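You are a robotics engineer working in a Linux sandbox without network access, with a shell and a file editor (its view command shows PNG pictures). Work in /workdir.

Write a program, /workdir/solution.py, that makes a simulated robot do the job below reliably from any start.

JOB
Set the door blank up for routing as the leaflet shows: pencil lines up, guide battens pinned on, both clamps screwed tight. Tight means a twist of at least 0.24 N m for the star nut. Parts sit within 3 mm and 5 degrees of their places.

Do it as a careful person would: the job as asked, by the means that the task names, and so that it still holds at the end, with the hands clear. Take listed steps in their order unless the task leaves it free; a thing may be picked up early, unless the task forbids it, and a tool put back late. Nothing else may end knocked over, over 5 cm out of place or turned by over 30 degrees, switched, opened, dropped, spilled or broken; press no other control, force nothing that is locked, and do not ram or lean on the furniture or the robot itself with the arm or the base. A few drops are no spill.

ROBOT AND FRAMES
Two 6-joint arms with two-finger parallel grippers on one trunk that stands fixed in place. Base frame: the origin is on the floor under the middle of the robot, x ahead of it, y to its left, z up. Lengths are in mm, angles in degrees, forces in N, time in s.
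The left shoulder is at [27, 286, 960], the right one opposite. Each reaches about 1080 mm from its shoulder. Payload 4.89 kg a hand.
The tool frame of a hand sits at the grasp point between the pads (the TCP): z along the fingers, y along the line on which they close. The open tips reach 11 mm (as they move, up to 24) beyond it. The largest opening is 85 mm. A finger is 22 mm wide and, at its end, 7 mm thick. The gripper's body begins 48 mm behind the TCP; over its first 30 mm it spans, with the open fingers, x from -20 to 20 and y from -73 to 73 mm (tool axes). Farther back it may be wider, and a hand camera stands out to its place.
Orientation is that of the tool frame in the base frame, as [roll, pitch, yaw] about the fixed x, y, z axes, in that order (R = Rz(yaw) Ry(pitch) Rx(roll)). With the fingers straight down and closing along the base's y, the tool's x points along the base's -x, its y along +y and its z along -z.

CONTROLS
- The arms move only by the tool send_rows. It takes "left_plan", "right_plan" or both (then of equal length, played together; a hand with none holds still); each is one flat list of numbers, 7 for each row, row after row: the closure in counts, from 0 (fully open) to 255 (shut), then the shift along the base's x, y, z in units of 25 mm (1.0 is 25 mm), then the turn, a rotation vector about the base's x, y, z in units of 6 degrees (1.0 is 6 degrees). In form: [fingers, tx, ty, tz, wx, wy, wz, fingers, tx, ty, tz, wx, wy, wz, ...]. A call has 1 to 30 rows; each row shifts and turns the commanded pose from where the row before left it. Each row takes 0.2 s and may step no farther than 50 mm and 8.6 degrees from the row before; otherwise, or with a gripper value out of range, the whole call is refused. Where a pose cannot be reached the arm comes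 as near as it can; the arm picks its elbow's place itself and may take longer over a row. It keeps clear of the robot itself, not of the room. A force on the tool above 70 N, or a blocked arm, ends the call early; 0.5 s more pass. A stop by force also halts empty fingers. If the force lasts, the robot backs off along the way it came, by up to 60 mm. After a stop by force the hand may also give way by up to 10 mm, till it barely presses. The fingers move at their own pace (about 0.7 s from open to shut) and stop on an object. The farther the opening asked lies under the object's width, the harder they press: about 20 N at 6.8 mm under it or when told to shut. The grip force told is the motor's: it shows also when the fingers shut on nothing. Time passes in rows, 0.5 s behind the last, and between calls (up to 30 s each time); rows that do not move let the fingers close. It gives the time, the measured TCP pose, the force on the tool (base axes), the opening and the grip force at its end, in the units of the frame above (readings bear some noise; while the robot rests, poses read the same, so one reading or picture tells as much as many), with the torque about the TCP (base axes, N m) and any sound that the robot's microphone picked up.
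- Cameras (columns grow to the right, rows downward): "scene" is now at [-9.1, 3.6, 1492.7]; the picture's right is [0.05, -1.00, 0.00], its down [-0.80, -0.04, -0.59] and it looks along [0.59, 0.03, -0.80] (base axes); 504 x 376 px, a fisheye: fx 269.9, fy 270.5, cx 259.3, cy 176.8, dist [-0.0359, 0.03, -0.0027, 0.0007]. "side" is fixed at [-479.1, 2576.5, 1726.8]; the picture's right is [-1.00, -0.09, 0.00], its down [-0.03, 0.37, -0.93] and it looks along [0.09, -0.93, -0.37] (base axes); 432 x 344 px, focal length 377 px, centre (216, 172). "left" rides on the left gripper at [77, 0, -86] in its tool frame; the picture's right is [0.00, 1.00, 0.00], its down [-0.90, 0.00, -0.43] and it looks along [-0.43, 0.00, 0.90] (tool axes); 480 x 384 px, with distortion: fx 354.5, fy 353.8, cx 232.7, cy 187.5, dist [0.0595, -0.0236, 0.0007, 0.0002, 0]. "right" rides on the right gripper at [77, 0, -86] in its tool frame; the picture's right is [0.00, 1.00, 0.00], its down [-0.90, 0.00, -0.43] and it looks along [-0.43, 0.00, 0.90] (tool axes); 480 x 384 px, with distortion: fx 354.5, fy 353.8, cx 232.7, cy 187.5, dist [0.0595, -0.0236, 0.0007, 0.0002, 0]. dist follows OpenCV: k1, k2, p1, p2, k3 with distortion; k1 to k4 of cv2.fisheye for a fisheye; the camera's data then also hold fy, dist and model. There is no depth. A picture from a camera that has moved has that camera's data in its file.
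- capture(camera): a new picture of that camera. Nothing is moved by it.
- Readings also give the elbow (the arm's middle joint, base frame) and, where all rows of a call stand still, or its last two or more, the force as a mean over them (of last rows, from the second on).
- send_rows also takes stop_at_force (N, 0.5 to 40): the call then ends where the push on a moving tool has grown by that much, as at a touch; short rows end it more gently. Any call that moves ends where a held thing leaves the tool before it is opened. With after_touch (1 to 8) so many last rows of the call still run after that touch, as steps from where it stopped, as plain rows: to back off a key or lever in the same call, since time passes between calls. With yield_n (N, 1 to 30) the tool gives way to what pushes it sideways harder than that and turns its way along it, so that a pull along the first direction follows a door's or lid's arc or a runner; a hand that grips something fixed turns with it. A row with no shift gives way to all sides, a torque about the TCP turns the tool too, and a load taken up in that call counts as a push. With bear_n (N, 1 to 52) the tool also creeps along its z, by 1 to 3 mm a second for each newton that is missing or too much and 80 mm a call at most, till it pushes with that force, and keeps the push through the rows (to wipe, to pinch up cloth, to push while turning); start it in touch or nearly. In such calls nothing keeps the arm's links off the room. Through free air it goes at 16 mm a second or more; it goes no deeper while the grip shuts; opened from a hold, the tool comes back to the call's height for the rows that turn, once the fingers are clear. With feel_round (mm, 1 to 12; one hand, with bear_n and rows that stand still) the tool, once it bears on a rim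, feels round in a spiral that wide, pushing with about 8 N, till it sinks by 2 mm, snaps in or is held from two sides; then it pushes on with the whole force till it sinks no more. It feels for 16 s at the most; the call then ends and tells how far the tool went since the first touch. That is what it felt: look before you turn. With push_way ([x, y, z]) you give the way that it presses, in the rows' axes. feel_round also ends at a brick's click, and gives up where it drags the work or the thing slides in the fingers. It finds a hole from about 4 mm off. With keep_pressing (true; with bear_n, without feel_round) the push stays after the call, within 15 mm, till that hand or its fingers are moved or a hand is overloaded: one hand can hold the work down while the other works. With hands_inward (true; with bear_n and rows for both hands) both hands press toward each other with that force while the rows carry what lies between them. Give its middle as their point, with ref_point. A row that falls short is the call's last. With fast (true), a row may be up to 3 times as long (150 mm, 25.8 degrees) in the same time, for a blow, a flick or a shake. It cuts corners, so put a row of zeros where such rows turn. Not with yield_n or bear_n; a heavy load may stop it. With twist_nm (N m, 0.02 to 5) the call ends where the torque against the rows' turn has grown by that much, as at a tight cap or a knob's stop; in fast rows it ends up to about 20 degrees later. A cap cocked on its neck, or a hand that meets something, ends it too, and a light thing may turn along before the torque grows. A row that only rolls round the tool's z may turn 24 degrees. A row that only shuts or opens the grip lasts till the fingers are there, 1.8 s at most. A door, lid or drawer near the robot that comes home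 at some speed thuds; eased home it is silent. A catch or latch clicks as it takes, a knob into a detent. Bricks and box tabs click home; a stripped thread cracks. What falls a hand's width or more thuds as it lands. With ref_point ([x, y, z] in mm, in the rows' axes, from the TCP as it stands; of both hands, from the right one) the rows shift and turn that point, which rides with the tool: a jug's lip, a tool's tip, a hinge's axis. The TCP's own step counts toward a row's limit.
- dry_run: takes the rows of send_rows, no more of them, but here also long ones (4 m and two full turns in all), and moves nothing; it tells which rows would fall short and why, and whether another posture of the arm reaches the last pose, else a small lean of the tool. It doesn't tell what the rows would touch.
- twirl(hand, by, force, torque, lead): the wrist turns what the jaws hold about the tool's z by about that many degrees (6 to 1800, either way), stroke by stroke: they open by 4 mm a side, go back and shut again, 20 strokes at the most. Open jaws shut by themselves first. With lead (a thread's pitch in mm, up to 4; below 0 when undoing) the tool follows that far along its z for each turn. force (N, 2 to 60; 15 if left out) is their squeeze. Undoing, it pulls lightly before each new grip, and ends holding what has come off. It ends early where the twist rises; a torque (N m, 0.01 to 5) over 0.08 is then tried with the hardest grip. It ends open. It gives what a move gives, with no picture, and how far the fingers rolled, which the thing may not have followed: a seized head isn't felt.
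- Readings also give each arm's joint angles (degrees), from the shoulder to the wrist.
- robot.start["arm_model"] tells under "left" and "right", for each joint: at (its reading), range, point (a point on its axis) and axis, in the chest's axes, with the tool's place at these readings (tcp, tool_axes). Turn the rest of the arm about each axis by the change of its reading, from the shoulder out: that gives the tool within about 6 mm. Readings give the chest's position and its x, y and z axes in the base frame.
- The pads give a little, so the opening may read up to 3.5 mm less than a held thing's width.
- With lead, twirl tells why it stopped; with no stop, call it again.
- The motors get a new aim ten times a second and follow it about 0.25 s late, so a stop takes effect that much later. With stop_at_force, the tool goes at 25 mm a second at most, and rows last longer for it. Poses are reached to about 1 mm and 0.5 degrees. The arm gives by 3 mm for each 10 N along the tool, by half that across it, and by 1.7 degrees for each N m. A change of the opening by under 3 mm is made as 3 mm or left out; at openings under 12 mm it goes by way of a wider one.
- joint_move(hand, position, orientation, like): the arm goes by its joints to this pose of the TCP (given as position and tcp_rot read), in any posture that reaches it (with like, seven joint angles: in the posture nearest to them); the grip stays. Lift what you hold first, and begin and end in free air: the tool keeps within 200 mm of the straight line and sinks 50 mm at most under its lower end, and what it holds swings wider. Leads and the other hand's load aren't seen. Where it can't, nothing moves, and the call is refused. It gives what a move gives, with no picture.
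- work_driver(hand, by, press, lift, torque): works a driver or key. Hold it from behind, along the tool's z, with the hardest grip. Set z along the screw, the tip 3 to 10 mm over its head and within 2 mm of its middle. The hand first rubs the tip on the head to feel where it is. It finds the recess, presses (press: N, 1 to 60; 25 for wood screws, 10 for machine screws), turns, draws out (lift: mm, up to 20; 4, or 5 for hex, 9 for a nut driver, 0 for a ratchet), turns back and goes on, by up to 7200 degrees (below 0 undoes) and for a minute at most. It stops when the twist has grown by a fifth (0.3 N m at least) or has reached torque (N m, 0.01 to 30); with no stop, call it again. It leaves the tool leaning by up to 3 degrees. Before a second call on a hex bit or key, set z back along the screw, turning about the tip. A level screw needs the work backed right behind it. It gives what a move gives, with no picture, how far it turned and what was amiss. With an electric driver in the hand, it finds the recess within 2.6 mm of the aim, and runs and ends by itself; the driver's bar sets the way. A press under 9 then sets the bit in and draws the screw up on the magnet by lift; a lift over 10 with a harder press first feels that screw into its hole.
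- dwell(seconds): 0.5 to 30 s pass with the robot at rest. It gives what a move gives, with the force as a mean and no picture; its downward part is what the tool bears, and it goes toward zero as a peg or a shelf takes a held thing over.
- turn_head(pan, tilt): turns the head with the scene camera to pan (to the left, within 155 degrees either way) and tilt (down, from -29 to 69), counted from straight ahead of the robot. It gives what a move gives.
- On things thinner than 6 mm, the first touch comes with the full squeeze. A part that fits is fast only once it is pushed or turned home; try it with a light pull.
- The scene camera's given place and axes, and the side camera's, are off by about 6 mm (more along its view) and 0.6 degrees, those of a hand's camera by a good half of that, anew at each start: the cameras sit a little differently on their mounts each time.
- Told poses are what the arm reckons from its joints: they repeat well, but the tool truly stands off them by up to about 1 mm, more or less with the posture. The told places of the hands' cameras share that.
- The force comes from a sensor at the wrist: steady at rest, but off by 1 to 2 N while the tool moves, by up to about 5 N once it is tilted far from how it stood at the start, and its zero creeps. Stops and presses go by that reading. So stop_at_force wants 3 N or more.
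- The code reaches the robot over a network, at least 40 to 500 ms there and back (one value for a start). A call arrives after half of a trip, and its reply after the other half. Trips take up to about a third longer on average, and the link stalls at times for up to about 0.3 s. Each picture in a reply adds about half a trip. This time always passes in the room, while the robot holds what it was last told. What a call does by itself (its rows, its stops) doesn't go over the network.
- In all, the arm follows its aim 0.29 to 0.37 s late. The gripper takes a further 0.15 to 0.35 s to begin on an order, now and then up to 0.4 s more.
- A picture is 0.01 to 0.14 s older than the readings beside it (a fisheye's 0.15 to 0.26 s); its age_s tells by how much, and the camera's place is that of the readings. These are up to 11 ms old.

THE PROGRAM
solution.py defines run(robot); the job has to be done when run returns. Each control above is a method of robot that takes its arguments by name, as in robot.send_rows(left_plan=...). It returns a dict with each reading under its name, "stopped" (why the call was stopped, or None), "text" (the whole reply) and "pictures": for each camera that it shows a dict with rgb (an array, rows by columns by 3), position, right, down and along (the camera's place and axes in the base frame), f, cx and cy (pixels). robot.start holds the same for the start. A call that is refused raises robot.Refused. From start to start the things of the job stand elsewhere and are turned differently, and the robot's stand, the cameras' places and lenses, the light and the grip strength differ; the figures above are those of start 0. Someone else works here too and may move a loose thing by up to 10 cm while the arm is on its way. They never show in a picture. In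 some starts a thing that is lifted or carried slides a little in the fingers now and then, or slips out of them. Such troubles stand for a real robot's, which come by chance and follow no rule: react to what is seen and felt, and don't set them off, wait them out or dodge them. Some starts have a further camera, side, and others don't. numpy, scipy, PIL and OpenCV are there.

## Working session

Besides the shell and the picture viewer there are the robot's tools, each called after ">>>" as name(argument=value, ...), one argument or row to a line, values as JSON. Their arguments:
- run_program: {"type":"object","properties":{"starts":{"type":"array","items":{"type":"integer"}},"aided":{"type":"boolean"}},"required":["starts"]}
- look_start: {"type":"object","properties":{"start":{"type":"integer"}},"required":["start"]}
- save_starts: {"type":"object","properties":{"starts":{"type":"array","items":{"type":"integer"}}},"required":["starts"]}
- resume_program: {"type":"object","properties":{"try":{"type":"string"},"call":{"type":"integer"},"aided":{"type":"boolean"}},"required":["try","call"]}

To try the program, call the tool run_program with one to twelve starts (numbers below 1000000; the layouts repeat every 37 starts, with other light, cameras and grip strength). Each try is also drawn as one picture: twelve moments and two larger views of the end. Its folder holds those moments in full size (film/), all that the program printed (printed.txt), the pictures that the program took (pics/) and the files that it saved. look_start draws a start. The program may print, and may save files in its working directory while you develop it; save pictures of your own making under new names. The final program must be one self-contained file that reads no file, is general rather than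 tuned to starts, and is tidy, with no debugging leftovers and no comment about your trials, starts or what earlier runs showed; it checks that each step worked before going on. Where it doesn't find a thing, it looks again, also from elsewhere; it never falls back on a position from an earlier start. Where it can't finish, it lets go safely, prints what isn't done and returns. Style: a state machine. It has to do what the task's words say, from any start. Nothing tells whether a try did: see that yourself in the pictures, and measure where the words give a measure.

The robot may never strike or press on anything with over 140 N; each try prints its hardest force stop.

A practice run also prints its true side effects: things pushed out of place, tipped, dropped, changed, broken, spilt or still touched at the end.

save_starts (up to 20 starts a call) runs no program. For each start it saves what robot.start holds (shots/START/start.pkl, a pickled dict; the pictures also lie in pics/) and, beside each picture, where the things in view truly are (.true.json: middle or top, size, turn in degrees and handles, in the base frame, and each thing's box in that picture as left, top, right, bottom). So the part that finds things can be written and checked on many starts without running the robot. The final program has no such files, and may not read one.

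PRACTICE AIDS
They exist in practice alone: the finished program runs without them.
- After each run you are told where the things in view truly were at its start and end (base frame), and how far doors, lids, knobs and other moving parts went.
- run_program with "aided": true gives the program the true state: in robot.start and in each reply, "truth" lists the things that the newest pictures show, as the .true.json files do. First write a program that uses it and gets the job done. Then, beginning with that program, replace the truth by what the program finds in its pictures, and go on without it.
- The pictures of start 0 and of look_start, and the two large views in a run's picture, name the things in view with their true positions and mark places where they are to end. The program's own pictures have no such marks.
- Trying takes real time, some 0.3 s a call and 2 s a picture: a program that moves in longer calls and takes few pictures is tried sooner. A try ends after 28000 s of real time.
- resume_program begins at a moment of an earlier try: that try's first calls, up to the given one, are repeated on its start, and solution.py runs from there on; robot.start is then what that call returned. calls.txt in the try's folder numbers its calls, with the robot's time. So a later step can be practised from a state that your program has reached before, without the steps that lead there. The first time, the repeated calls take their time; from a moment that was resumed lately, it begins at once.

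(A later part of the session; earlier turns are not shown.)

```bash
cd /workdir; cat > tr.py <<'E'
import json,glob,pickle,numpy as np
def truth(s):
    T=[]
    for f in glob.glob(f'shots/{s}/pics/*.true.json'):
        for t in json.load(open(f))['things']:
            if not any(u['name']==t['name'] and u['centre']==t['centre'] for u in T): T.append(t)
    return T
def load(s): return pickle.load(open(f'shots/{s}/start.pkl','rb'))
if __name__=='__main__':
    from collections import defaultdict
    D=defaultdict(list)
    for s in range(37):
        try: d=load(s)
        except: continue
        print(s,d['left_position'],d['left_tcp_rot'],d['right_position'],d['right_tcp_rot'],d['head pan, tilt'],list(d['pictures']),d['chest position'],len(truth(s)))
        for t in truth(s): D[t['name']].append((s,*t['centre'],t['yaw'],t['tilt'],*t['size']))
    for k,v in D.items():
        v=np.array(v); print(k,len(v),v.min(0)[1:],v.max(0)[1:])
    for k in ['door blank','guide pin block']:
        print(k)
        for r in D[k]: print(r)
E
python3 tr.py
```

```text
0 [535.7, 165.2, 1105.4] [180.0, 0.0, -180.0] [562.8, -424.9, 1114.1] [179.9, 0.0, 180.0] [2.7, 53.6] ['scene', 'right', 'left', 'side'] [-0.2, -0.0, 959.9] 16
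1 [658.6, 241.6, 1085.1] [-180.0, 0.1, -180.0] [285.6, -548.6, 1073.4] [180.0, 0.0, 180.0] [-8.8, 44.6] ['scene', 'right', 'left', 'side'] [0.0, 0.1, 960.0] 16
2 [632.9, 310.0, 1036.4] [180.0, 0.0, 180.0] [519.7, -209.4, 1056.8] [180.0, 0.0, 180.0] [0.3, 44.8] ['scene', 'right', 'left', 'side'] [0.2, 0.0, 960.0] 16
3 [613.9, 221.7, 1083.9] [180.0, 0.0, 179.9] [633.1, -204.6, 1031.6] [-180.0, -0.1, 180.0] [-4.5, 44.3] ['scene', 'right', 'left', 'side'] [-0.1, 0.1, 959.9] 16
4 [541.1, 148.4, 1069.1] [-179.9, 0.0, 180.0] [558.9, -322.9, 1122.0] [-180.0, 0.0, -180.0] [-2.9, 42.0] ['scene', 'right', 'left', 'side'] [0.1, 0.1, 959.9] 15
5 [634.7, 223.1, 1032.7] [180.0, 0.0, 180.0] [530.2, -181.2, 1106.8] [179.9, 0.1, 180.0] [0.1, 60.3] ['scene', 'right', 'left', 'side'] [0.2, -0.0, 960.0] 16
6 [642.2, 232.1, 1097.4] [-180.0, 0.0, 179.9] [685.6, -384.9, 1065.3] [-179.9, 0.0, 180.0] [-18.0, 23.7] ['scene', 'right', 'left', 'side'] [0.2, 0.3, 960.0] 16
7 [507.9, 237.9, 1102.7] [-180.0, 0.0, 179.9] [525.2, -195.4, 1117.3] [179.9, 0.0, 179.9] [-7.6, 46.1] ['scene', 'right', 'left', 'side'] [0.1, -0.0, 960.0] 16
8 [658.0, 253.2, 1016.1] [180.0, 0.0, 180.0] [474.2, -298.3, 1124.0] [179.9, 0.0, 179.9] [-1.0, 43.4] ['scene', 'right', 'left', 'side'] [0.0, 0.1, 960.0] 16
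9 [637.6, 248.3, 1072.8] [180.0, 0.0, 180.0] [502.7, -247.9, 1124.3] [179.9, 0.1, 179.9] [-9.2, 45.6] ['scene', 'right', 'left', 'side'] [0.1, 0.1, 959.9] 16
10 [679.4, 236.7, 1025.2] [179.9, 0.0, 179.9] [595.0, -303.5, 1096.1] [180.0, 0.0, 179.9] [-19.0, 54.8] ['scene', 'right', 'left', 'side'] [-0.1, 0.0, 960.1] 16
11 [656.8, 210.0, 1051.7] [-180.0, 0.0, 179.9] [569.4, -268.4, 1031.5] [-180.0, 0.0, -180.0] [0.4, 46.7] ['scene', 'right', 'left', 'side'] [0.0, -0.2, 959.8] 16
12 [533.0, 173.1, 1104.4] [-180.0, 0.0, 180.0] [635.0, -392.5, 1017.4] [-179.9, 0.0, 180.0] [-22.5, 48.4] ['scene', 'right', 'left', 'side'] [0.1, -0.0, 959.9] 16
13 [595.9, 344.9, 1091.6] [180.0, 0.0, -180.0] [600.0, -191.4, 1106.8] [-180.0, 0.0, 179.9] [-0.7, 43.4] ['scene', 'right', 'left', 'side'] [-0.0, -0.1, 960.0] 16
14 [527.5, 190.4, 1089.7] [180.0, 0.0, -180.0] [624.5, -340.9, 1102.4] [-180.0, 0.0, -180.0] [5.6, 56.3] ['scene', 'right', 'left', 'side'] [-0.0, -0.2, 960.0] 16
15 [522.7, 203.6, 1100.0] [180.0, 0.0, 179.9] [501.2, -250.4, 1101.8] [179.9, 0.1, 179.9] [-7.7, 45.3] ['scene', 'right', 'left', 'side'] [-0.1, -0.1, 960.0] 14
16 [510.1, 232.1, 1107.1] [180.0, 0.0, -180.0] [689.8, -353.5, 1064.4] [-179.9, 0.1, -180.0] [-6.0, 43.4] ['scene', 'right', 'left', 'side'] [0.0, 0.1, 959.9] 16
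17 [580.0, 254.8, 1056.2] [-180.0, 0.0, 180.0] [623.1, -345.0, 1049.7] [-180.0, 0.0, 179.9] [-3.1, 42.8] ['scene', 'right', 'left', 'side'] [0.0, -0.1, 960.1] 16
18 [558.0, 229.5, 1099.1] [180.0, 0.0, -180.0] [655.7, -439.5, 1049.2] [-180.0, 0.0, -180.0] [-9.8, 52.6] ['scene', 'right', 'left', 'side'] [-0.2, -0.0, 960.1] 15
19 [609.5, 177.8, 1061.3] [180.0, 0.0, 180.0] [670.9, -277.7, 1014.7] [179.9, -0.1, 179.9] [-2.3, 43.9] ['scene', 'right', 'left', 'side'] [-0.1, -0.1, 959.9] 16
20 [575.5, 238.9, 1101.0] [180.0, 0.0, 180.0] [648.7, -305.2, 1094.6] [180.0, 0.0, 179.9] [-8.2, 55.8] ['scene', 'right', 'left', 'side'] [0.2, 0.1, 959.7] 16
21 [527.0, 192.6, 1112.7] [-180.0, 0.0, 179.9] [517.2, -307.3, 1103.1] [-180.0, 0.0, 180.0] [-1.9, 42.9] ['scene', 'right', 'left', 'side'] [-0.0, 0.1, 960.0] 15
22 [623.8, 181.6, 1035.9] [180.0, 0.0, 180.0] [677.4, -410.7, 1022.0] [180.0, 0.0, 180.0] [18.2, 43.3] ['scene', 'right', 'left', 'side'] [-0.1, 0.1, 960.0] 16
23 [527.4, 191.5, 1061.6] [179.9, 0.0, 180.0] [515.8, -219.2, 1124.1] [179.9, 0.1, 179.9] [-2.5, 44.5] ['scene', 'right', 'left', 'side'] [0.1, 0.0, 960.1] 16
24 [533.5, 172.3, 1046.9] [180.0, 0.0, 180.0] [527.1, -190.5, 1121.1] [179.9, 0.1, 179.9] [0.8, 46.9] ['scene', 'right', 'left', 'side'] [0.0, 0.0, 960.1] 15
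25 [525.1, 198.3, 1088.8] [-180.0, 0.0, 180.0] [520.5, -206.9, 1106.7] [179.9, 0.1, 180.0] [-4.1, 44.6] ['scene', 'right', 'left', 'side'] [-0.1, 0.2, 960.0] 16
26 [533.6, 172.7, 1098.7] [-180.0, 0.1, 180.0] [647.5, -404.9, 1081.1] [180.0, 0.0, 180.0] [-10.8, 23.1] ['scene', 'right', 'left', 'side'] [-0.0, -0.0, 960.1] 16
27 [588.2, 249.7, 1052.0] [-180.0, 0.1, -180.0] [622.1, -251.9, 1108.1] [180.0, 0.0, 179.9] [-2.3, 44.0] ['scene', 'right', 'left', 'side'] [-0.3, 0.0, 960.0] 16
28 [578.8, 213.2, 1093.1] [-180.0, 0.0, 179.9] [502.8, -247.9, 1066.4] [-180.0, 0.1, 179.9] [-2.6, 45.5] ['scene', 'right', 'left', 'side'] [-0.0, 0.1, 960.0] 15
29 [520.6, 208.3, 1027.5] [179.9, 0.0, 179.9] [687.8, -314.5, 1059.1] [-180.0, 0.0, -180.0] [-12.2, 27.1] ['scene', 'right', 'left', 'side'] [0.1, -0.1, 959.9] 16
30 [545.6, 128.6, 1048.5] [180.0, 0.0, 180.0] [487.5, -276.3, 1112.3] [-180.0, 0.0, 180.0] [3.8, 46.2] ['scene', 'right', 'left', 'side'] [0.0, 0.2, 960.0] 16
31 [531.1, 179.6, 1123.5] [-180.0, 0.0, 180.0] [274.6, -561.0, 1048.3] [180.0, 0.0, -180.0] [-10.5, 44.3] ['scene', 'right', 'left', 'side'] [-0.2, 0.0, 959.9] 16
32 [611.9, 174.6, 1029.1] [180.0, 0.0, 180.0] [604.3, -312.8, 1023.5] [-180.0, 0.0, 180.0] [-1.9, 43.3] ['scene', 'right', 'left', 'side'] [0.0, -0.1, 960.0] 16
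33 [541.5, 143.4, 1060.2] [-180.0, 0.0, -179.9] [515.0, -219.9, 1080.9] [179.9, 0.0, -180.0] [-14.5, 22.1] ['scene', 'right', 'left', 'side'] [-0.1, -0.0, 960.0] 16
34 [538.6, 261.0, 1104.6] [-179.9, 0.0, 180.0] [643.9, -262.2, 1038.8] [-180.0, -0.1, 179.9] [10.0, 54.5] ['scene', 'right', 'left', 'side'] [-0.1, 0.0, 960.0] 16
35 [612.6, 237.4, 1056.8] [179.9, 0.0, -180.0] [575.6, -404.6, 1113.7] [-180.0, 0.0, 180.0] [-6.8, 53.4] ['scene', 'right', 'left', 'side'] [-0.1, 0.1, 959.9] 16
36 [539.5, 151.7, 1064.2] [-179.9, 0.0, 180.0] [612.2, -315.1, 1094.3] [180.0, 0.0, 179.9] [-4.4, 44.9] ['scene', 'right', 'left', 'side'] [0.0, -0.0, 960.1] 15
door blank 37 [844. 236. 768. -17.   0. 240. 170.  12.] [966. 351. 768.  18.   0. 240. 170.  12.]
guide pin 140 [ 598.  -69.  747. -179.   22.   14.   14.   40.] [968. 608. 762. 179. 113.  14.  14.  40.]
backing strip 74 [ 639. -249.  749. -105.    0.  238.   56.   18.] [694. 206. 749.  93.   0. 238.  56.  18.]
long guide batten 74 [ 773. -538.  748. -178.    0.  240.   24.   16.] [999. -32. 748. 177.   0. 240.  24.  16.]
short guide batten 73 [ 610. -562.  748. -177.    0.   24.  170.   16.] [1085.  -93.  748.  175.    0.   24.  170.   16.]
clamp bar 74 [ 615. -574.  746. -178.    0.   80.   24.   12.] [ 992. -244.  746.  172.    0.   80.   24.   12.]
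star nut 72 [ 605. -589.  750. -178.    0.   35.   35.   20.] [1001. -260.  750.  174.    0.   35.   35.   20.]
guide pin block 37 [ 670.  247.  751. -103.    0.  140.   40.   22.] [767. 415. 751. -67.   0. 140.  40.  22.]
blank rest 3 [860. 236. 751. -16.   0. 184. 110.  22.] [865. 264. 751.   4.   0. 184. 110.  22.]
door blank
(0, 858.0, 323.0, 768.0, -5.0, 0, 240.0, 170.0, 12.0)
(1, 892.0, 293.0, 768.0, 1.0, 0, 240.0, 170.0, 12.0)
(2, 915.0, 314.0, 768.0, -2.0, 0, 240.0, 170.0, 12.0)
(3, 933.0, 348.0, 768.0, 7.0, 0, 240.0, 170.0, 12.0)
(4, 966.0, 344.0, 768.0, 3.0, 0, 240.0, 170.0, 12.0)
(5, 850.0, 275.0, 768.0, 0.0, 0, 240.0, 170.0, 12.0)
(6, 896.0, 301.0, 768.0, -2.0, 0, 240.0, 170.0, 12.0)
(7, 850.0, 301.0, 768.0, 13.0, 0, 240.0, 170.0, 12.0)
(8, 909.0, 295.0, 768.0, 6.0, 0, 240.0, 170.0, 12.0)
(9, 850.0, 275.0, 768.0, 0.0, 0, 240.0, 170.0, 12.0)
(10, 850.0, 275.0, 768.0, 0.0, 0, 240.0, 170.0, 12.0)
(11, 850.0, 275.0, 768.0, 0.0, 0, 240.0, 170.0, 12.0)
(12, 935.0, 302.0, 768.0, -4.0, 0, 240.0, 170.0, 12.0)
(13, 851.0, 351.0, 768.0, -1.0, 0, 240.0, 170.0, 12.0)
(14, 856.0, 262.0, 768.0, 3.0, 0, 240.0, 170.0, 12.0)
(15, 865.0, 266.0, 768.0, -9.0, 0, 240.0, 170.0, 12.0)
(16, 851.0, 249.0, 768.0, 2.0, 0, 240.0, 170.0, 12.0)
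(17, 895.0, 303.0, 768.0, 18.0, 0, 240.0, 170.0, 12.0)
(18, 934.0, 291.0, 768.0, -8.0, 0, 240.0, 170.0, 12.0)
(19, 933.0, 287.0, 768.0, 6.0, 0, 240.0, 170.0, 12.0)
(20, 943.0, 351.0, 768.0, -17.0, 0, 240.0, 170.0, 12.0)
(21, 922.0, 286.0, 768.0, -5.0, 0, 240.0, 170.0, 12.0)
(22, 921.0, 313.0, 768.0, -12.0, 0, 240.0, 170.0, 12.0)
(23, 899.0, 306.0, 768.0, -9.0, 0, 240.0, 170.0, 12.0)
(24, 937.0, 303.0, 768.0, 8.0, 0, 240.0, 170.0, 12.0)
(25, 887.0, 318.0, 768.0, -4.0, 0, 240.0, 170.0, 12.0)
(26, 878.0, 272.0, 768.0, 0.0, 0, 240.0, 170.0, 12.0)
(27, 871.0, 289.0, 768.0, -2.0, 0, 240.0, 170.0, 12.0)
(28, 921.0, 314.0, 768.0, -16.0, 0, 240.0, 170.0, 12.0)
(29, 858.0, 271.0, 768.0, -2.0, 0, 240.0, 170.0, 12.0)
(30, 860.0, 236.0, 768.0, -16.0, 0, 240.0, 170.0, 12.0)
(31, 896.0, 302.0, 768.0, 10.0, 0, 240.0, 170.0, 12.0)
(32, 865.0, 264.0, 768.0, -5.0, 0, 240.0, 170.0, 12.0)
(33, 958.0, 294.0, 768.0, 12.0, 0, 240.0, 170.0, 12.0)
(34, 931.0, 273.0, 768.0, 0.0, 0, 240.0, 170.0, 12.0)
(35, 865.0, 256.0, 768.0, 4.0, 0, 240.0, 170.0, 12.0)
(36, 844.0, 287.0, 768.0, -3.0, 0, 240.0, 170.0, 12.0)
guide pin block
(0, 670.0, 315.0, 751.0, -90.0, 0, 140.0, 40.0, 22.0)
(1, 670.0, 315.0, 751.0, -90.0, 0, 140.0, 40.0, 22.0)
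(2, 670.0, 315.0, 751.0, -90.0, 0, 140.0, 40.0, 22.0)
(3, 670.0, 365.0, 751.0, -90.0, 0, 140.0, 40.0, 22.0)
(4, 767.0, 338.0, 751.0, -67.0, 0, 140.0, 40.0, 22.0)
(5, 670.0, 315.0, 751.0, -90.0, 0, 140.0, 40.0, 22.0)
(6, 670.0, 315.0, 751.0, -90.0, 0, 140.0, 40.0, 22.0)
(7, 670.0, 315.0, 751.0, -90.0, 0, 140.0, 40.0, 22.0)
(8, 670.0, 315.0, 751.0, -90.0, 0, 140.0, 40.0, 22.0)
(9, 670.0, 315.0, 751.0, -90.0, 0, 140.0, 40.0, 22.0)
(10, 670.0, 315.0, 751.0, -90.0, 0, 140.0, 40.0, 22.0)
(11, 670.0, 315.0, 751.0, -90.0, 0, 140.0, 40.0, 22.0)
(12, 737.0, 288.0, 751.0, -101.0, 0, 140.0, 40.0, 22.0)
(13, 670.0, 415.0, 751.0, -90.0, 0, 140.0, 40.0, 22.0)
(14, 670.0, 315.0, 751.0, -90.0, 0, 140.0, 40.0, 22.0)
(15, 670.0, 315.0, 751.0, -90.0, 0, 140.0, 40.0, 22.0)
(16, 670.0, 315.0, 751.0, -90.0, 0, 140.0, 40.0, 22.0)
(17, 670.0, 315.0, 751.0, -90.0, 0, 140.0, 40.0, 22.0)
(18, 670.0, 315.0, 751.0, -90.0, 0, 140.0, 40.0, 22.0)
(19, 670.0, 315.0, 751.0, -90.0, 0, 140.0, 40.0, 22.0)
(20, 688.0, 354.0, 751.0, -96.0, 0, 140.0, 40.0, 22.0)
(21, 670.0, 315.0, 751.0, -90.0, 0, 140.0, 40.0, 22.0)
(22, 670.0, 315.0, 751.0, -90.0, 0, 140.0, 40.0, 22.0)
(23, 697.0, 339.0, 751.0, -81.0, 0, 140.0, 40.0, 22.0)
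(24, 670.0, 315.0, 751.0, -90.0, 0, 140.0, 40.0, 22.0)
(25, 670.0, 315.0, 751.0, -90.0, 0, 140.0, 40.0, 22.0)
(26, 705.0, 320.0, 751.0, -92.0, 0, 140.0, 40.0, 22.0)
(27, 670.0, 315.0, 751.0, -90.0, 0, 140.0, 40.0, 22.0)
(28, 670.0, 315.0, 751.0, -90.0, 0, 140.0, 40.0, 22.0)
(29, 670.0, 315.0, 751.0, -90.0, 0, 140.0, 40.0, 22.0)
(30, 670.0, 315.0, 751.0, -90.0, 0, 140.0, 40.0, 22.0)
(31, 670.0, 315.0, 751.0, -90.0, 0, 140.0, 40.0, 22.0)
(32, 670.0, 315.0, 751.0, -90.0, 0, 140.0, 40.0, 22.0)
(33, 757.0, 247.0, 751.0, -103.0, 0, 140.0, 40.0, 22.0)
(34, 670.0, 315.0, 751.0, -90.0, 0, 140.0, 40.0, 22.0)
(35, 670.0, 315.0, 751.0, -90.0, 0, 140.0, 40.0, 22.0)
(36, 670.0, 365.0, 751.0, -90.0, 0, 140.0, 40.0, 22.0)
```

```bash
cd /workdir; cat > cam.py <<'E'
import numpy as np, cv2
class Cam:
    def __init__(s,p):
        s.p=p; s.rgb=p.get('rgb'); s.o=np.array(p['position'],float)
        R=np.array([p['right'],p['down'],p['along']],float); u,_,vt=np.linalg.svd(R); s.R=u@vt
        s.K=np.array([[p['f'],0,p['cx']],[0,p.get('fy',p['f']),p['cy']],[0,0,1.]])
        s.d=np.array(p.get('dist',[0,0,0,0,0]),float); s.fish=p.get('model')=='fisheye'
    def proj(s,P):
        P=np.asarray(P,float); q=(P-s.o)@s.R.T
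        x,y,z=q[...,0],q[...,1],q[...,2]
        if s.fish:
            r=np.hypot(x,y)+1e-9; t=np.arctan2(r,z); t2=t*t; k=s.d
            td=t*(1+t2*(k[0]+t2*(k[1]+t2*(k[2]+t2*k[3])))); a,b=x*td/r,y*td/r
        else:
            z=np.maximum(z,1e-3); x=x/z;y=y/z; r2=np.minimum(x*x+y*y,1.5);k=s.d
            g=1+r2*(k[0]+r2*(k[1]+r2*k[4]))
            a=x*g+2*k[2]*x*y+k[3]*(r2+2*x*x); b=y*g+k[2]*(r2+2*y*y)+2*k[3]*x*y
        return np.stack([a*s.K[0,0]+s.K[0,2],b*s.K[1,1]+s.K[1,2]],-1)
    def ray(s,uv):
        uv=np.asarray(uv,float).reshape(-1,1,2)
        n=(cv2.fisheye.undistortPoints(uv,s.K,s.d) if s.fish else cv2.undistortPoints(uv,s.K,s.d)).reshape(-1,2)
        d=np.c_[n,np.ones(len(n))]@s.R; return d/np.linalg.norm(d,axis=1,keepdims=True)
    def plane(s,uv,z):
        d=s.ray(uv); return s.o+d*((z-s.o[2])/d[:,2])[:,None]
    def ortho(s,x0,x1,y0,y1,z,res):
        # rows: x from x1 (top) to x0 ; cols: y from y1 (left) to y0
        xs=np.arange(x1,x0,-res); ys=np.arange(y1,y0,-res)
        X,Y=np.meshgrid(xs,ys,indexing='ij'); uv=s.proj(np.stack([X,Y,np.full_like(X,z,dtype=float)],-1)).astype(np.float32)
        return cv2.remap(s.rgb,uv[...,0],uv[...,1],cv2.INTER_CUBIC)
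E
python3 - <<'E'
from cam import *; from tr import *
d=load(0); c=Cam(d['pictures']['scene'])
print(c.plane([(255,89),(342.4,93)],740))
for z in (950,980,1000,1020): print(c.plane([(256,27),(345,33)],z))
print(c.plane([(150+415/5,10+612/5),(150+912/5,10+628/5),(150+445/5,10+447/5),(150+885/5,10+465/5)],752))
print(c.plane([(150+1390/5,10+800/5),(150+1180/5,10+322/5),(150+0/5,10+745/5),(150+400/5,10+275/5)],740))
ims=[]
for s in range(37):
    d=load(s); c=Cam(d['pictures']['scene']); im=c.ortho(560,1260,-700,700,748,3.0)[:,:,::-1].copy()
    cv2.putText(im,str(s),(5,20),0,0.7,(0,255,255),2); ims.append(im)
ims+= [ims[0]*0]*5
for k in range(2):
    cv2.imwrite(f'v/o{k}.png',np.vstack([np.hstack(ims[k*21+i:k*21+i+3]) for i in range(0,21,3)]))
E
```

```text
[[1067.04443081   74.36684297  740.        ]
 [1078.00912485 -357.19186214  740.        ]]
[[1360.53636245   84.62761804  950.        ]
 [1367.97912555 -392.67060732  950.        ]]
[[1284.82401516   80.1484794   980.        ]
 [1291.85534857 -370.76510112  980.        ]]
[[1234.34911697   77.16238697 1000.        ]
 [1241.10616392 -356.16143031 1000.        ]]
[[1183.87421877   74.17629454 1020.        ]
 [1190.35697927 -341.5577595  1020.        ]]
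[[ 748.66819224  142.62248795  752.        ]
 [ 754.66204196 -253.79894302  752.        ]
 [ 964.68679383  140.53542877  752.        ]
 [ 967.9508462  -259.96967103  752.        ]]
[[ 613.01394101 -667.2179014   740.        ]
 [1330.67514735 -684.28290786  740.        ]
 [ 611.74592356  458.98294067  740.        ]
 [1302.92655703  226.67322867  740.        ]]
```

View /workdir/v/o0.png

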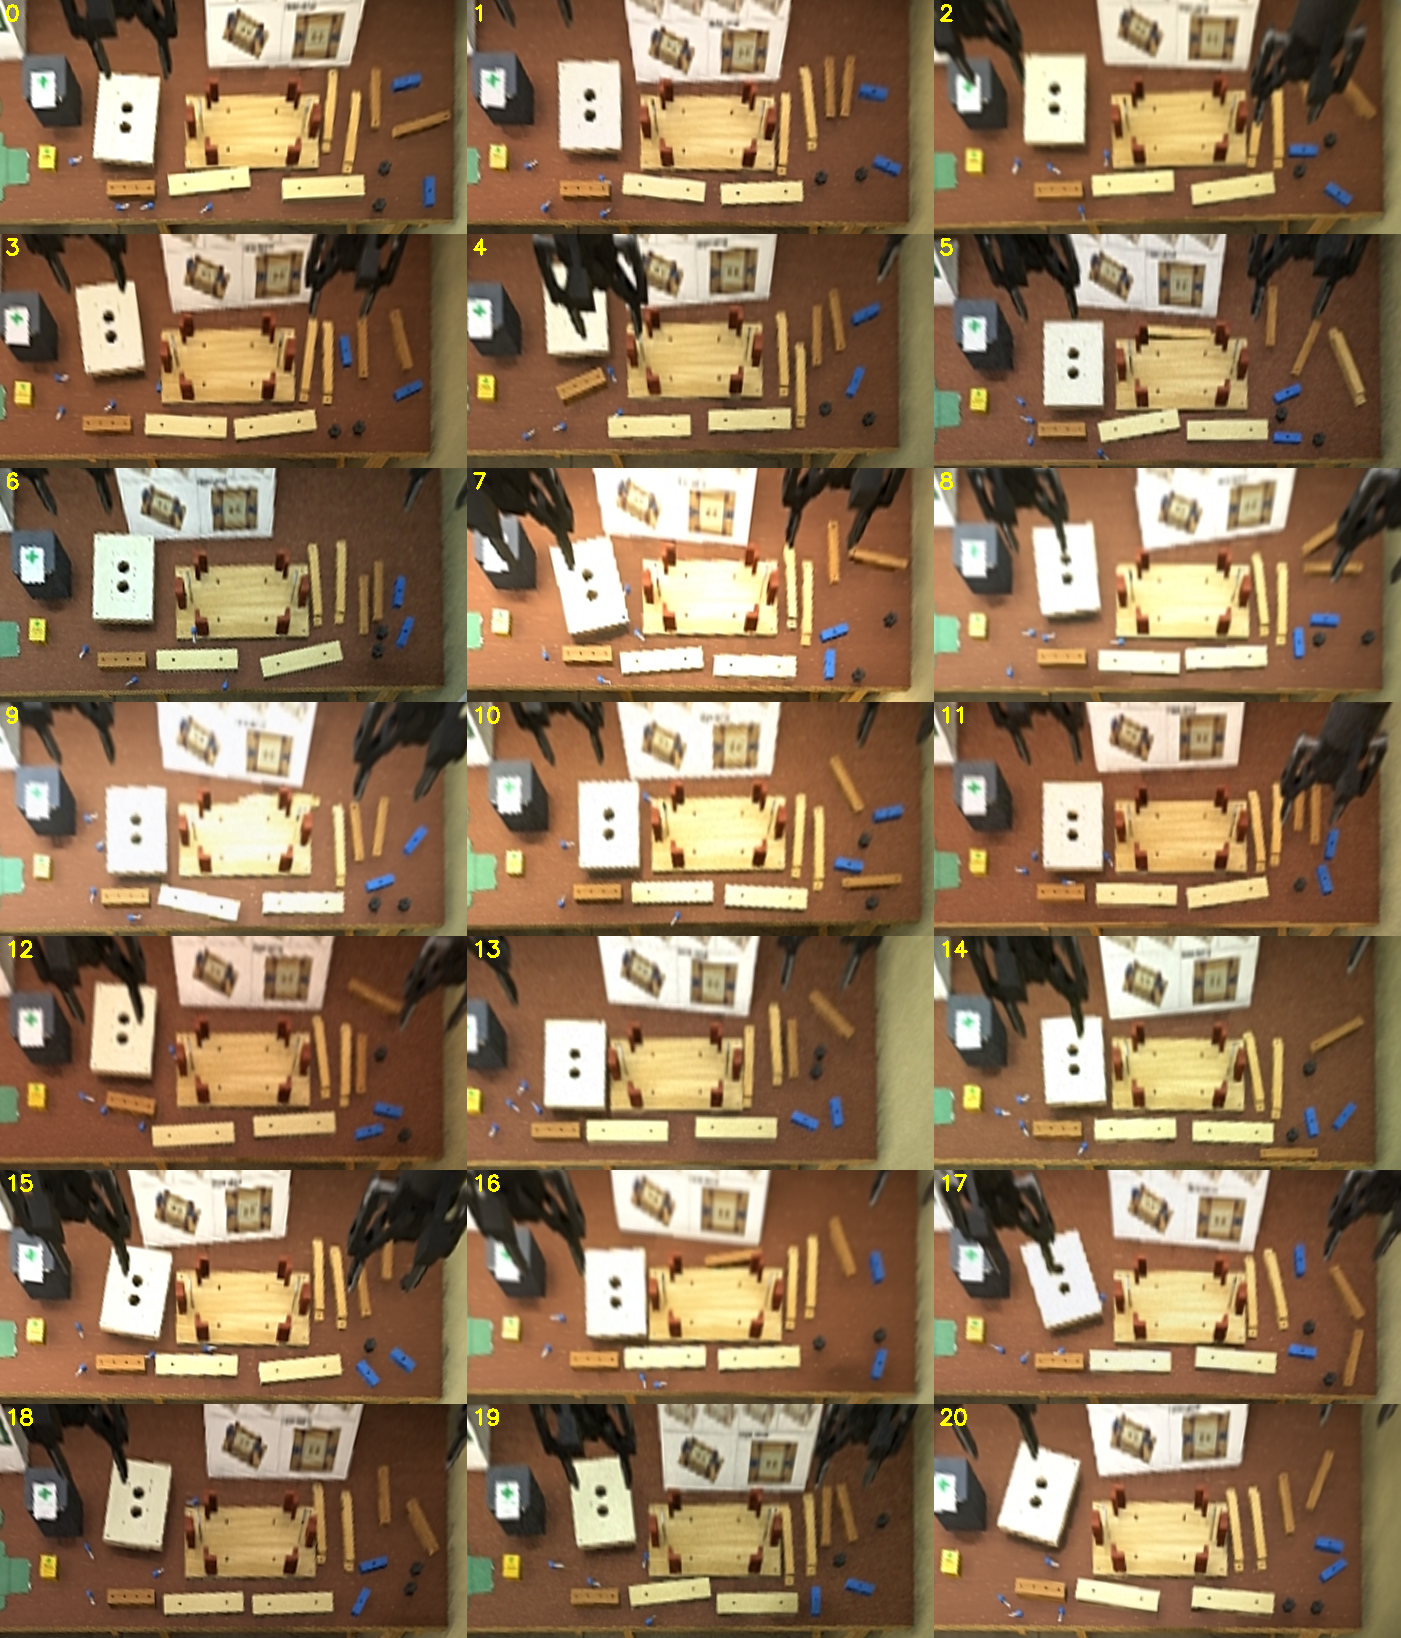

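View /workdir/v/o1.png

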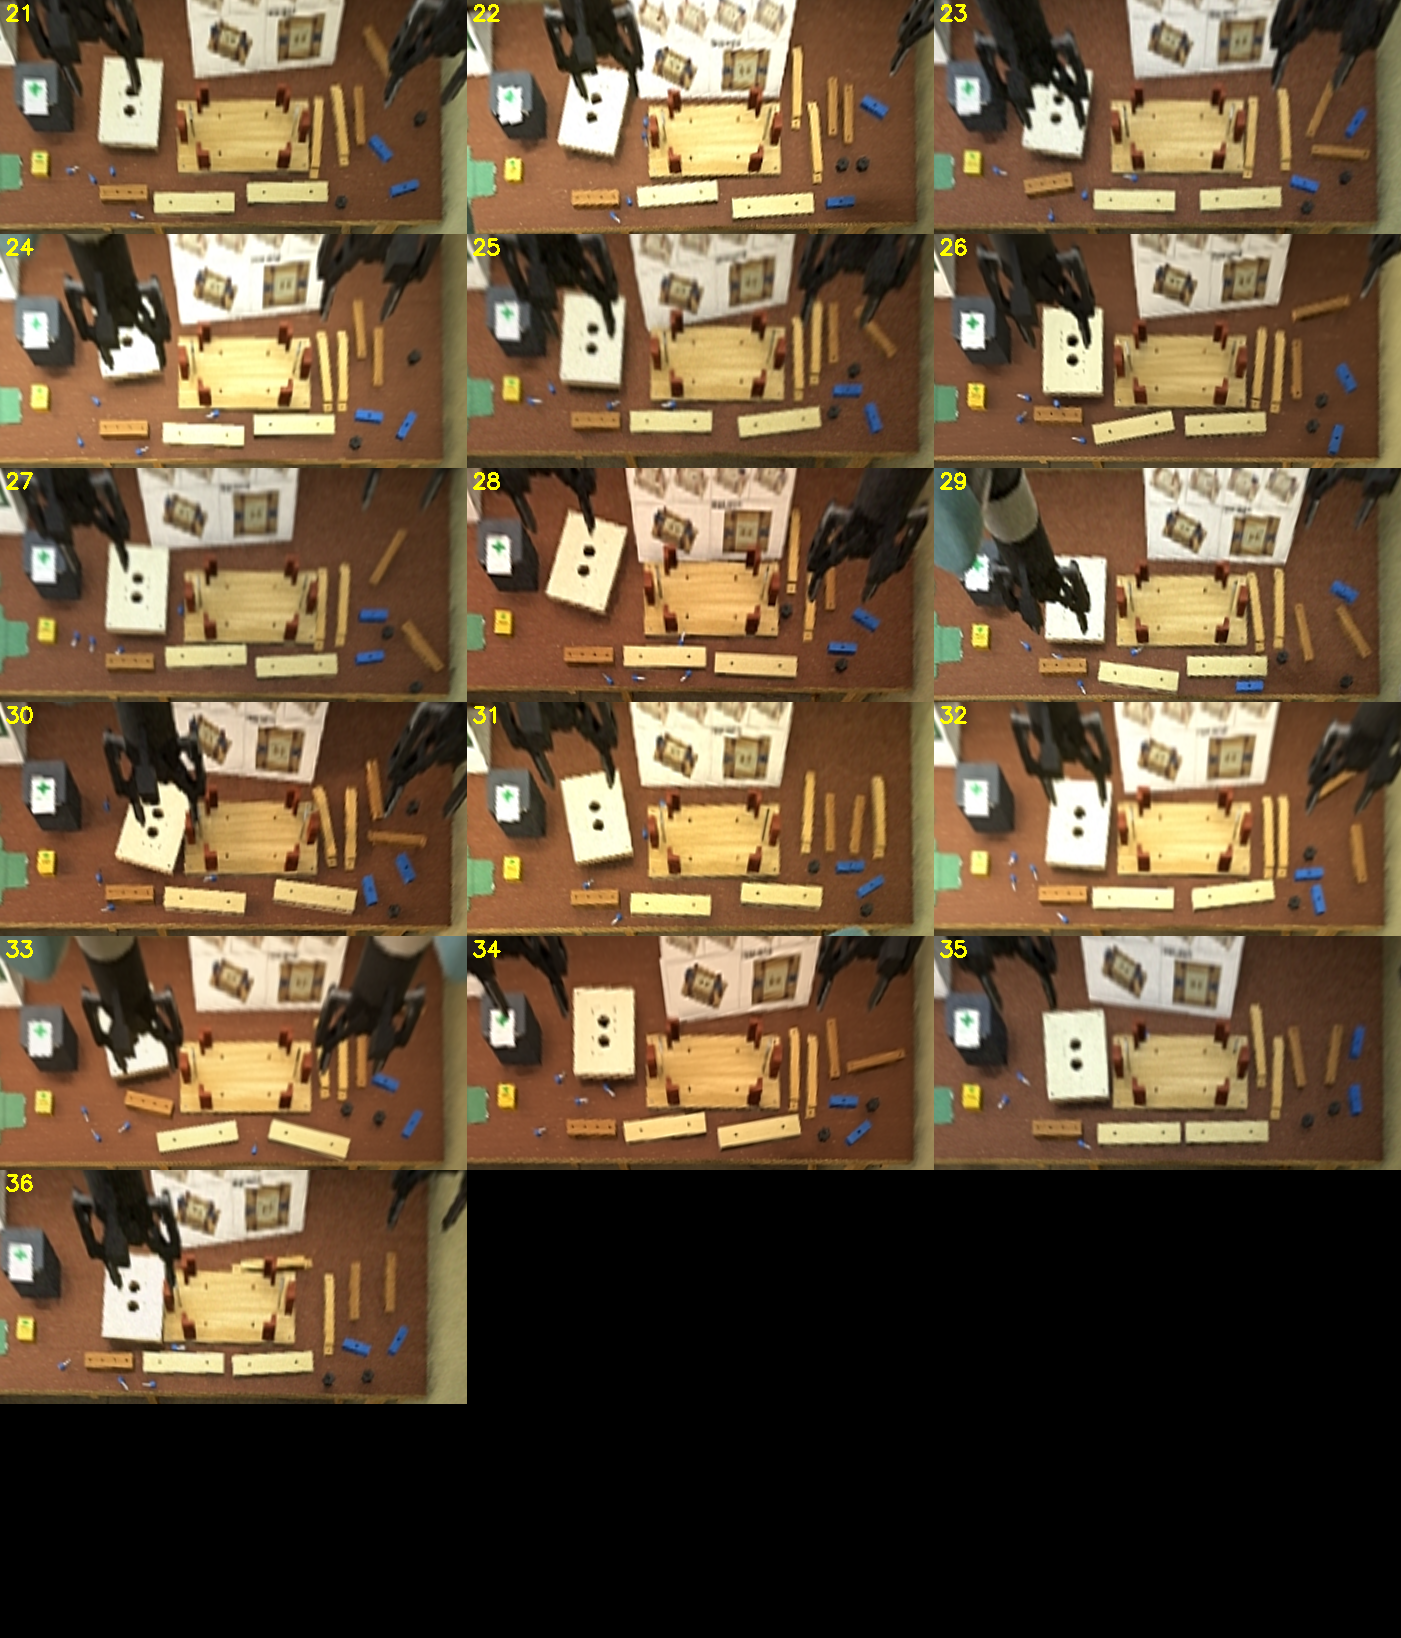

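```bash
cd /workdir; cat > explib.py <<'E'
import numpy as np, cv2, pickle
from scipy.spatial.transform import Rotation as Rot
def Rz(a): return Rot.from_euler('z',a,degrees=True).as_matrix()
def Ry(a): return Rot.from_euler('y',a,degrees=True).as_matrix()
def Rx(a): return Rot.from_euler('x',a,degrees=True).as_matrix()
DOWN=np.diag([-1.,1,-1])
class X:
    def __init__(s,robot):
        s.r=robot; s.last=robot.start; s.g={'left':0,'right':0}; s.shots=[]
    def pose(s,h):
        return np.array(s.last[h+'_position']),Rot.from_euler('xyz',s.last[h+'_tcp_rot'],degrees=True).as_matrix()
    def move(s,h,p=None,R=None,g=None,step=45,**kw):
        p0,R0=s.pose(h)
        p=p0 if p is None else np.array(p,float); R=R0 if R is None else R
        if g is not None: s.g[h]=g
        w=Rot.from_matrix(R@R0.T).as_rotvec(degrees=True); d=p-p0
        n=int(max(1,np.ceil(np.linalg.norm(d)/step),np.ceil(np.linalg.norm(w)/8)))
        row=[s.g[h],*(d/n/25),*(w/n/6)]
        while n>0:
            k=min(n,30); n-=k
            s.last=s.r.send_rows(**{h+'_plan':[float(v) for v in row*k]},**kw)
            if s.last['stopped']: print('stopped',s.last['stopped']); break
        return s.last
    def shot(s,c,tag=''):
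        r=s.r.capture(camera=c); p=dict(r['pictures'][c]); p['tag']=tag; p['cam']=c
        if c!='scene' and c!='side': p['tcp']=s.pose(c)
        p['truth']=r.get('truth')
        s.shots.append(p); return p
    def save(s): pickle.dump(s.shots,open('shots.pkl','wb'))
E
cat > exp1.py <<'E'
def run(robot):
    x=X(robot)
    n=np.array([-0.92,0,0.39]); up=np.array([0.39,0,0.92]); c=np.array([1130,-141,880.])
    R=Ry(-42)@DOWN
    r=x.move('right',[700,-300,1050],R); print(r['text']); print(r.keys(), r['pictures'].keys())
    for v,ys in ((130,(-160,-55,55,160)),(50,(160,55,-55,-160)),(-30,(-110,0,110))):
        for y in ys:
            cam=c+n*185+up*v+[0,y,0]
            x.move('right',cam-R@np.array([77,0,-86]),R); print(x.pose('right')[0],cam-R@np.array([77,0,-86]))
            x.shot('right','leaf')
    x.move('right',[800,-200,1000],DOWN)
    for p in ([800,-60,950],[800,-180,900],[850,-300,860],[750,-300,860],[850,-430,860],[720,-430,830],[650,-430,830],[680,-540,830],[680,-250,860]):
        x.move('right',p,DOWN); x.shot('right','part')
    x.move('right',[600,-400,1000],DOWN)
    for p in ([850,320,950],[850,320,870],[660,310,830],[800,60,900],[880,90,880],[780,90,880]):
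        x.move('left',p,DOWN); print(p,x.pose('left')[0]); x.shot('left','part')
    r=robot.capture(camera='scene'); print(r['text'],r.keys())
    x.save()
E
cat explib.py exp1.py > solution.py
```

```text
(no output)
```

>>> run_program(
  starts=[0],
  aided=true,
)

```text
start 0: the program ran to its end; ended at 48 s after 56 calls; force stops 0; side effects: none; picture: runs/003_start0/film.png
truly, at the start (base frame, mm): door blank middle [858.0, 323.0, 768.0], turned -5.0 degrees; guide pin middle [765.0, 483.0, 747.0], turned -157.0 degrees; guide pin middle [627.0, 273.0, 747.0], turned 13.0 degrees; guide pin middle [620.0, 96.0, 747.0], turned 32.0 degrees; guide pin middle [627.0, 343.0, 747.0], turned -170.0 degrees; backing strip middle [694.0, 86.0, 749.0], turned -84.0 degrees; long guide batten middle [910.0, -269.0, 748.0], turned -5.0 degrees; short guide batten middle [936.0, -402.0, 748.0], turned -90.0 degrees; clamp bar middle [992.0, -496.0, 746.0], turned 104.0 degrees; backing strip middle [675.0, -249.0, 749.0], turned -87.0 degrees; long guide batten middle [846.0, -336.0, 748.0], turned -6.0 degrees; short guide batten middle [863.0, -536.0, 748.0], turned -163.0 degrees; clamp bar middle [671.0, -565.0, 746.0], turned -178.0 degrees; star nut middle [626.0, -415.0, 750.0], turned -157.0 degrees; star nut middle [734.0, -429.0, 750.0], turned -133.0 degrees; guide pin block middle [670.0, 315.0, 751.0], turned -90.0 degrees
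truly, at the end (base frame, mm): door blank middle [858.0, 323.0, 768.0], turned -5.0 degrees; backing strip middle [694.0, 86.0, 749.0], turned -84.0 degrees; long guide batten middle [910.0, -269.0, 748.0], turned -5.0 degrees; short guide batten middle [936.0, -402.0, 748.0], turned -90.0 degrees; clamp bar middle [992.0, -496.0, 746.0], turned 104.0 degrees; backing strip middle [675.0, -249.0, 749.0], turned -87.0 degrees; long guide batten middle [846.0, -336.0, 748.0], turned -6.0 degrees; short guide batten middle [863.0, -536.0, 748.0], turned -163.0 degrees; clamp bar middle [671.0, -565.0, 746.0], turned -178.0 degrees; star nut middle [626.0, -415.0, 750.0], turned -157.0 degrees; star nut middle [734.0, -429.0, 750.0], turned -133.0 degrees; guide pin block middle [670.0, 315.0, 751.0], turned -90.0 degrees; leaflet middle [1143.0, -120.0, 873.0], turned -90.0 degrees
clock: 2.0
left_position: [535.7, 165.4, 1105.4]
left_tcp_rot: [180.0, 0.0, -180.0]
left_contact_force: [0.2, -0.2, 0.0]
left_torque: [0.05, 0.02, 0.0]
left_gripper_width: 85.2
left_grasp_force: 0.1
left_joint angles: [13.8, 4.4, 0.0, 91.0, 95.4, 90.0, 13.8]
left_elbow: [90.1, 406.2, 1384.1]
right_position: [700.2, -300.3, 1050.4]
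right_tcp_rot: [179.9, 41.8, 179.6]
right_contact_force: [1.2, -0.4, -1.1]
right_torque: [0.05, 0.03, 0.05]
right_gripper_width: 85.2
right_grasp_force: 0.0
right_joint angles: [-1.7, 9.8, 0.0, 113.4, 165.0, 89.0, -1.0]
right_elbow: [131.9, -415.0, 1379.0]
right joints allow a turn about the tool's z of: [170.0, -170.0]
chest position: [-0.2, 0.1, 959.9]
chest axes: [[1.0, 0.0001, 0.0], [-0.0001, 1.0, 0.0], [0.0, 0.0, 1.0]]
head pan, tilt: [2.7, 53.6]
dict_keys(['stopped', 'text', 'clock', 'left_position', 'left_tcp_rot', 'left_contact_force', 'left_torque', 'left_gripper_width', 'left_grasp_force', 'left_joint angles', 'left_elbow', 'right_position', 'right_tcp_rot', 'right_contact_force', 'right_torque', 'right_gripper_width', 'right_grasp_force', 'right_joint angles', 'right_elbow', "right joints allow a turn about the tool's z of", 'chest position', 'chest axes', 'head pan, tilt', 'truth', 'pictures']) dict_keys([])
[1088.3 -300.8 1058.2] [1125.26738371 -301.         1059.3626017 ]
[1088.3 -298.8 1057.9] [1125.26738371 -196.         1059.3626017 ]
[1088.1 -293.5 1057.1] [1125.26738371  -86.         1059.3626017 ]
[1087.5 -282.3 1057.2] [1125.26738371   19.         1059.3626017 ]
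[1085.3 -261.1 1051.1] [1094.06738371   19.          985.7626017 ]
[1084.8 -249.7 1046.8] [1094.06738371  -86.          985.7626017 ]
[1086.3 -230.1 1022.5] [1094.06738371 -196.          985.7626017 ]
[1093.8 -302.   986.3] [1094.06738371 -301.          985.7626017 ]
[1062.8 -250.7  913.1] [1062.86738371 -251.          912.1626017 ]
[1062.6 -140.3  911.6] [1062.86738371 -141.          912.1626017 ]
[1062.2  -98.   911. ] [1062.86738371  -31.          912.1626017 ]
stopped stopped in row 3 (right hand): the arm was blocked (forearm on something outside); the commanded pose is now the measured one
[850, 320, 950] [849.9 320.4 948.8]
[850, 320, 870] [850.6 319.8 871.1]
[660, 310, 830] [659.5 309.8 829.6]
[800, 60, 900] [801.   60.2 901.4]
[880, 90, 880] [879.8  88.7 879.3]
[780, 90, 880] [779.6  90.5 879.9]
taken dict_keys(['stopped', 'text', 'taken', 'truth', 'pictures'])
```

```bash
cd /workdir; ls runs/003_start0 runs/003_start0/*/ | head -80; cat runs/003_start0/calls.txt | cut -c1-200
```

```text
runs/003_start0:
calls.txt
film
film.png
pics
printed.txt
shots.pkl
solution.py

runs/003_start0/film/:
00_0s.png
01_6s.png
02_11s.png
03_17s.png
04_22s.png
05_29s.png
06_29s.png
07_35s.png
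08_41s.png
09_47s.png
10_48s.png
11_48s.png

runs/003_start0/pics/:
000_left.json
000_left.png
000_right.json
000_right.png
000_scene.json
000_scene.png
000_side.json
000_side.png
003_right.json
003_right.png
006_right.json
006_right.png
008_right.json
008_right.png
010_right.json
010_right.png
012_right.json
012_right.png
014_right.json
014_right.png
017_right.json
017_right.png
019_right.json
019_right.png
021_right.json
021_right.png
023_right.json
023_right.png
026_right.json
026_right.png
029_right.json
029_right.png
032_right.json
032_right.png
034_right.json
034_right.png
036_right.json
036_right.png
038_right.json
038_right.png
041_right.json
041_right.png
043_right.json
043_right.png
045_right.json
045_right.png
047_right.json
047_right.png
051_left.json
051_left.png
053_left.json
053_left.png
056_left.json
056_left.png
058_left.json
058_left.png
1 2.0 s send_rows
2 4.9 s send_rows
3 5.0 s capture
4 5.9 s send_rows
5 6.0 s capture
6 7.0 s send_rows
7 7.1 s capture
8 8.1 s send_rows
9 8.2 s capture
10 9.1 s send_rows
11 9.2 s capture
12 10.2 s send_rows
13 10.3 s capture
14 11.3 s send_rows
15 11.3 s capture
16 12.7 s send_rows
17 12.8 s capture
18 14.2 s send_rows
19 14.2 s capture
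20 15.6 s send_rows
21 15.7 s capture
22 17.0 s send_rows
23 17.1 s capture
24 19.4 s send_rows
25 21.0 s send_rows
26 21.1 s capture
27 22.5 s send_rows
28 22.5 s capture
29 24.1 s send_rows
30 24.2 s capture
31 25.6 s send_rows
32 25.7 s capture
33 27.3 s send_rows
34 27.3 s capture
35 28.7 s send_rows
36 28.8 s capture
37 30.0 s send_rows
38 30.1 s capture
39 31.6 s send_rows
40 31.6 s capture
41 33.6 s send_rows
42 33.7 s capture
43 35.5 s send_rows
44 38.0 s send_rows
45 38.1 s capture
46 39.3 s send_rows
47 39.4 s capture
48 41.2 s send_rows
49 41.2 s capture
50 44.4 s send_rows
51 44.4 s capture
52 46.6 s send_rows
53 46.6 s capture
54 48.0 s send_rows
55 48.2 s capture
56 48.3 s capture
```

View /workdir/runs/003_start0/film.png

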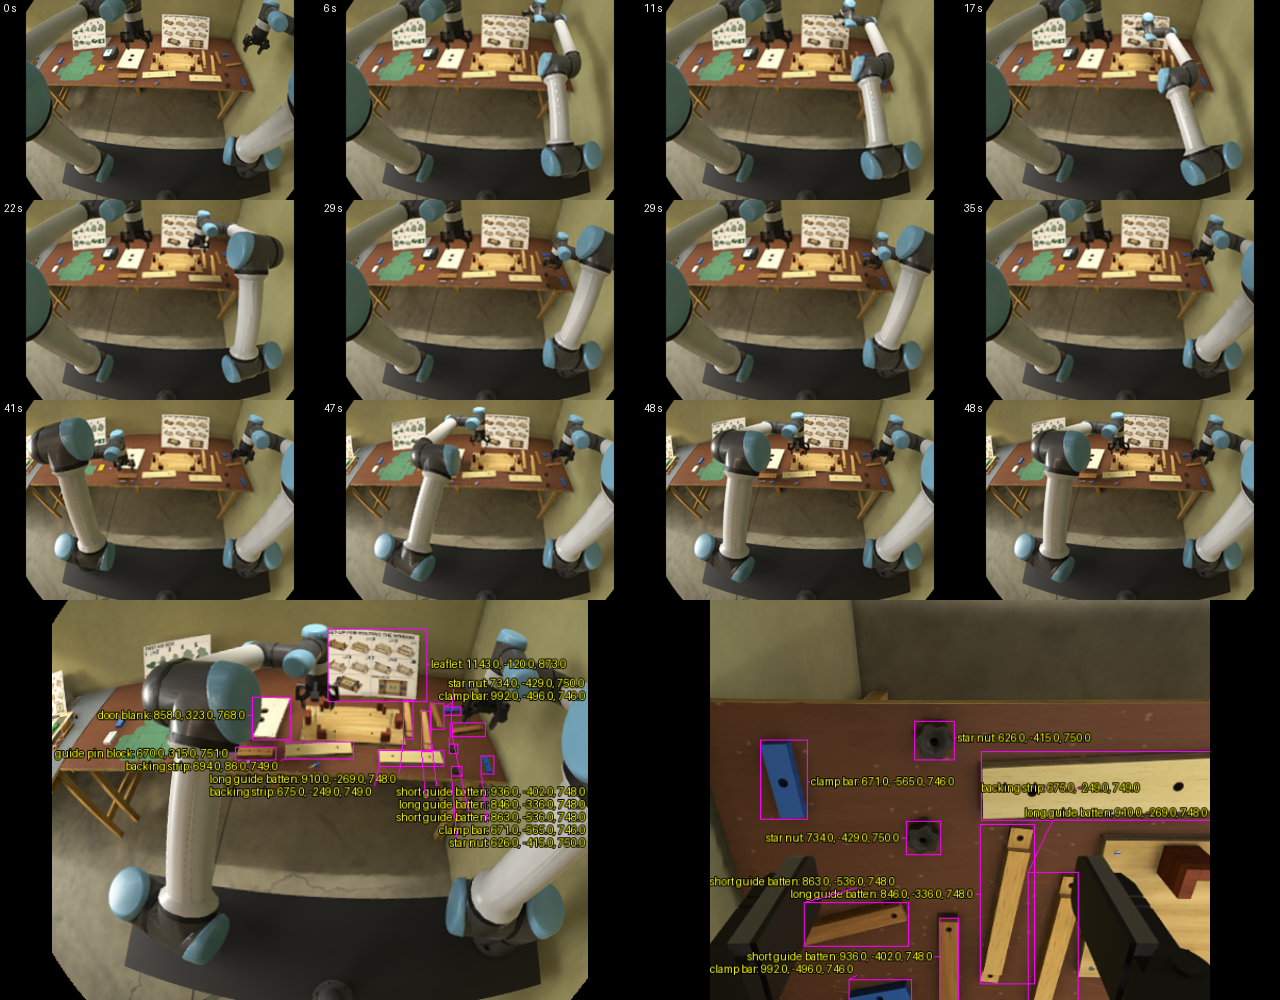

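```bash
cd /workdir; cat > show.py <<'E'
import pickle,sys,cv2,numpy as np
def sheet(ims,name,cols=3,f=1.0,flip=True):
    out=[]
    for i,im in ims:
        im=im[:,:,::-1]
        if flip: im=im[::-1,::-1]
        im=cv2.resize(im,None,fx=f,fy=f,interpolation=cv2.INTER_CUBIC); cv2.putText(im,str(i),(5,20),0,0.6,(0,255,255),2); out.append(im)
    H=max(o.shape[0] for o in out);W=max(o.shape[1] for o in out)
    out=[cv2.copyMakeBorder(o,0,H-o.shape[0],0,W-o.shape[1],0) for o in out]
    while len(out)%cols: out.append(out[0]*0)
    cv2.imwrite(name,np.vstack([np.hstack(out[i:i+cols]) for i in range(0,len(out),cols)]))
if __name__=='__main__':
    S=pickle.load(open(sys.argv[1]+'/shots.pkl','rb')); idx=eval(sys.argv[2]); 
    sheet([(i,S[i]['rgb']) for i in idx],sys.argv[3],int(sys.argv[4]),float(sys.argv[5]))
E
python3 show.py runs/003_start0 "range(11)" v/a.png 4 1.0
```

```text
(no output)
```

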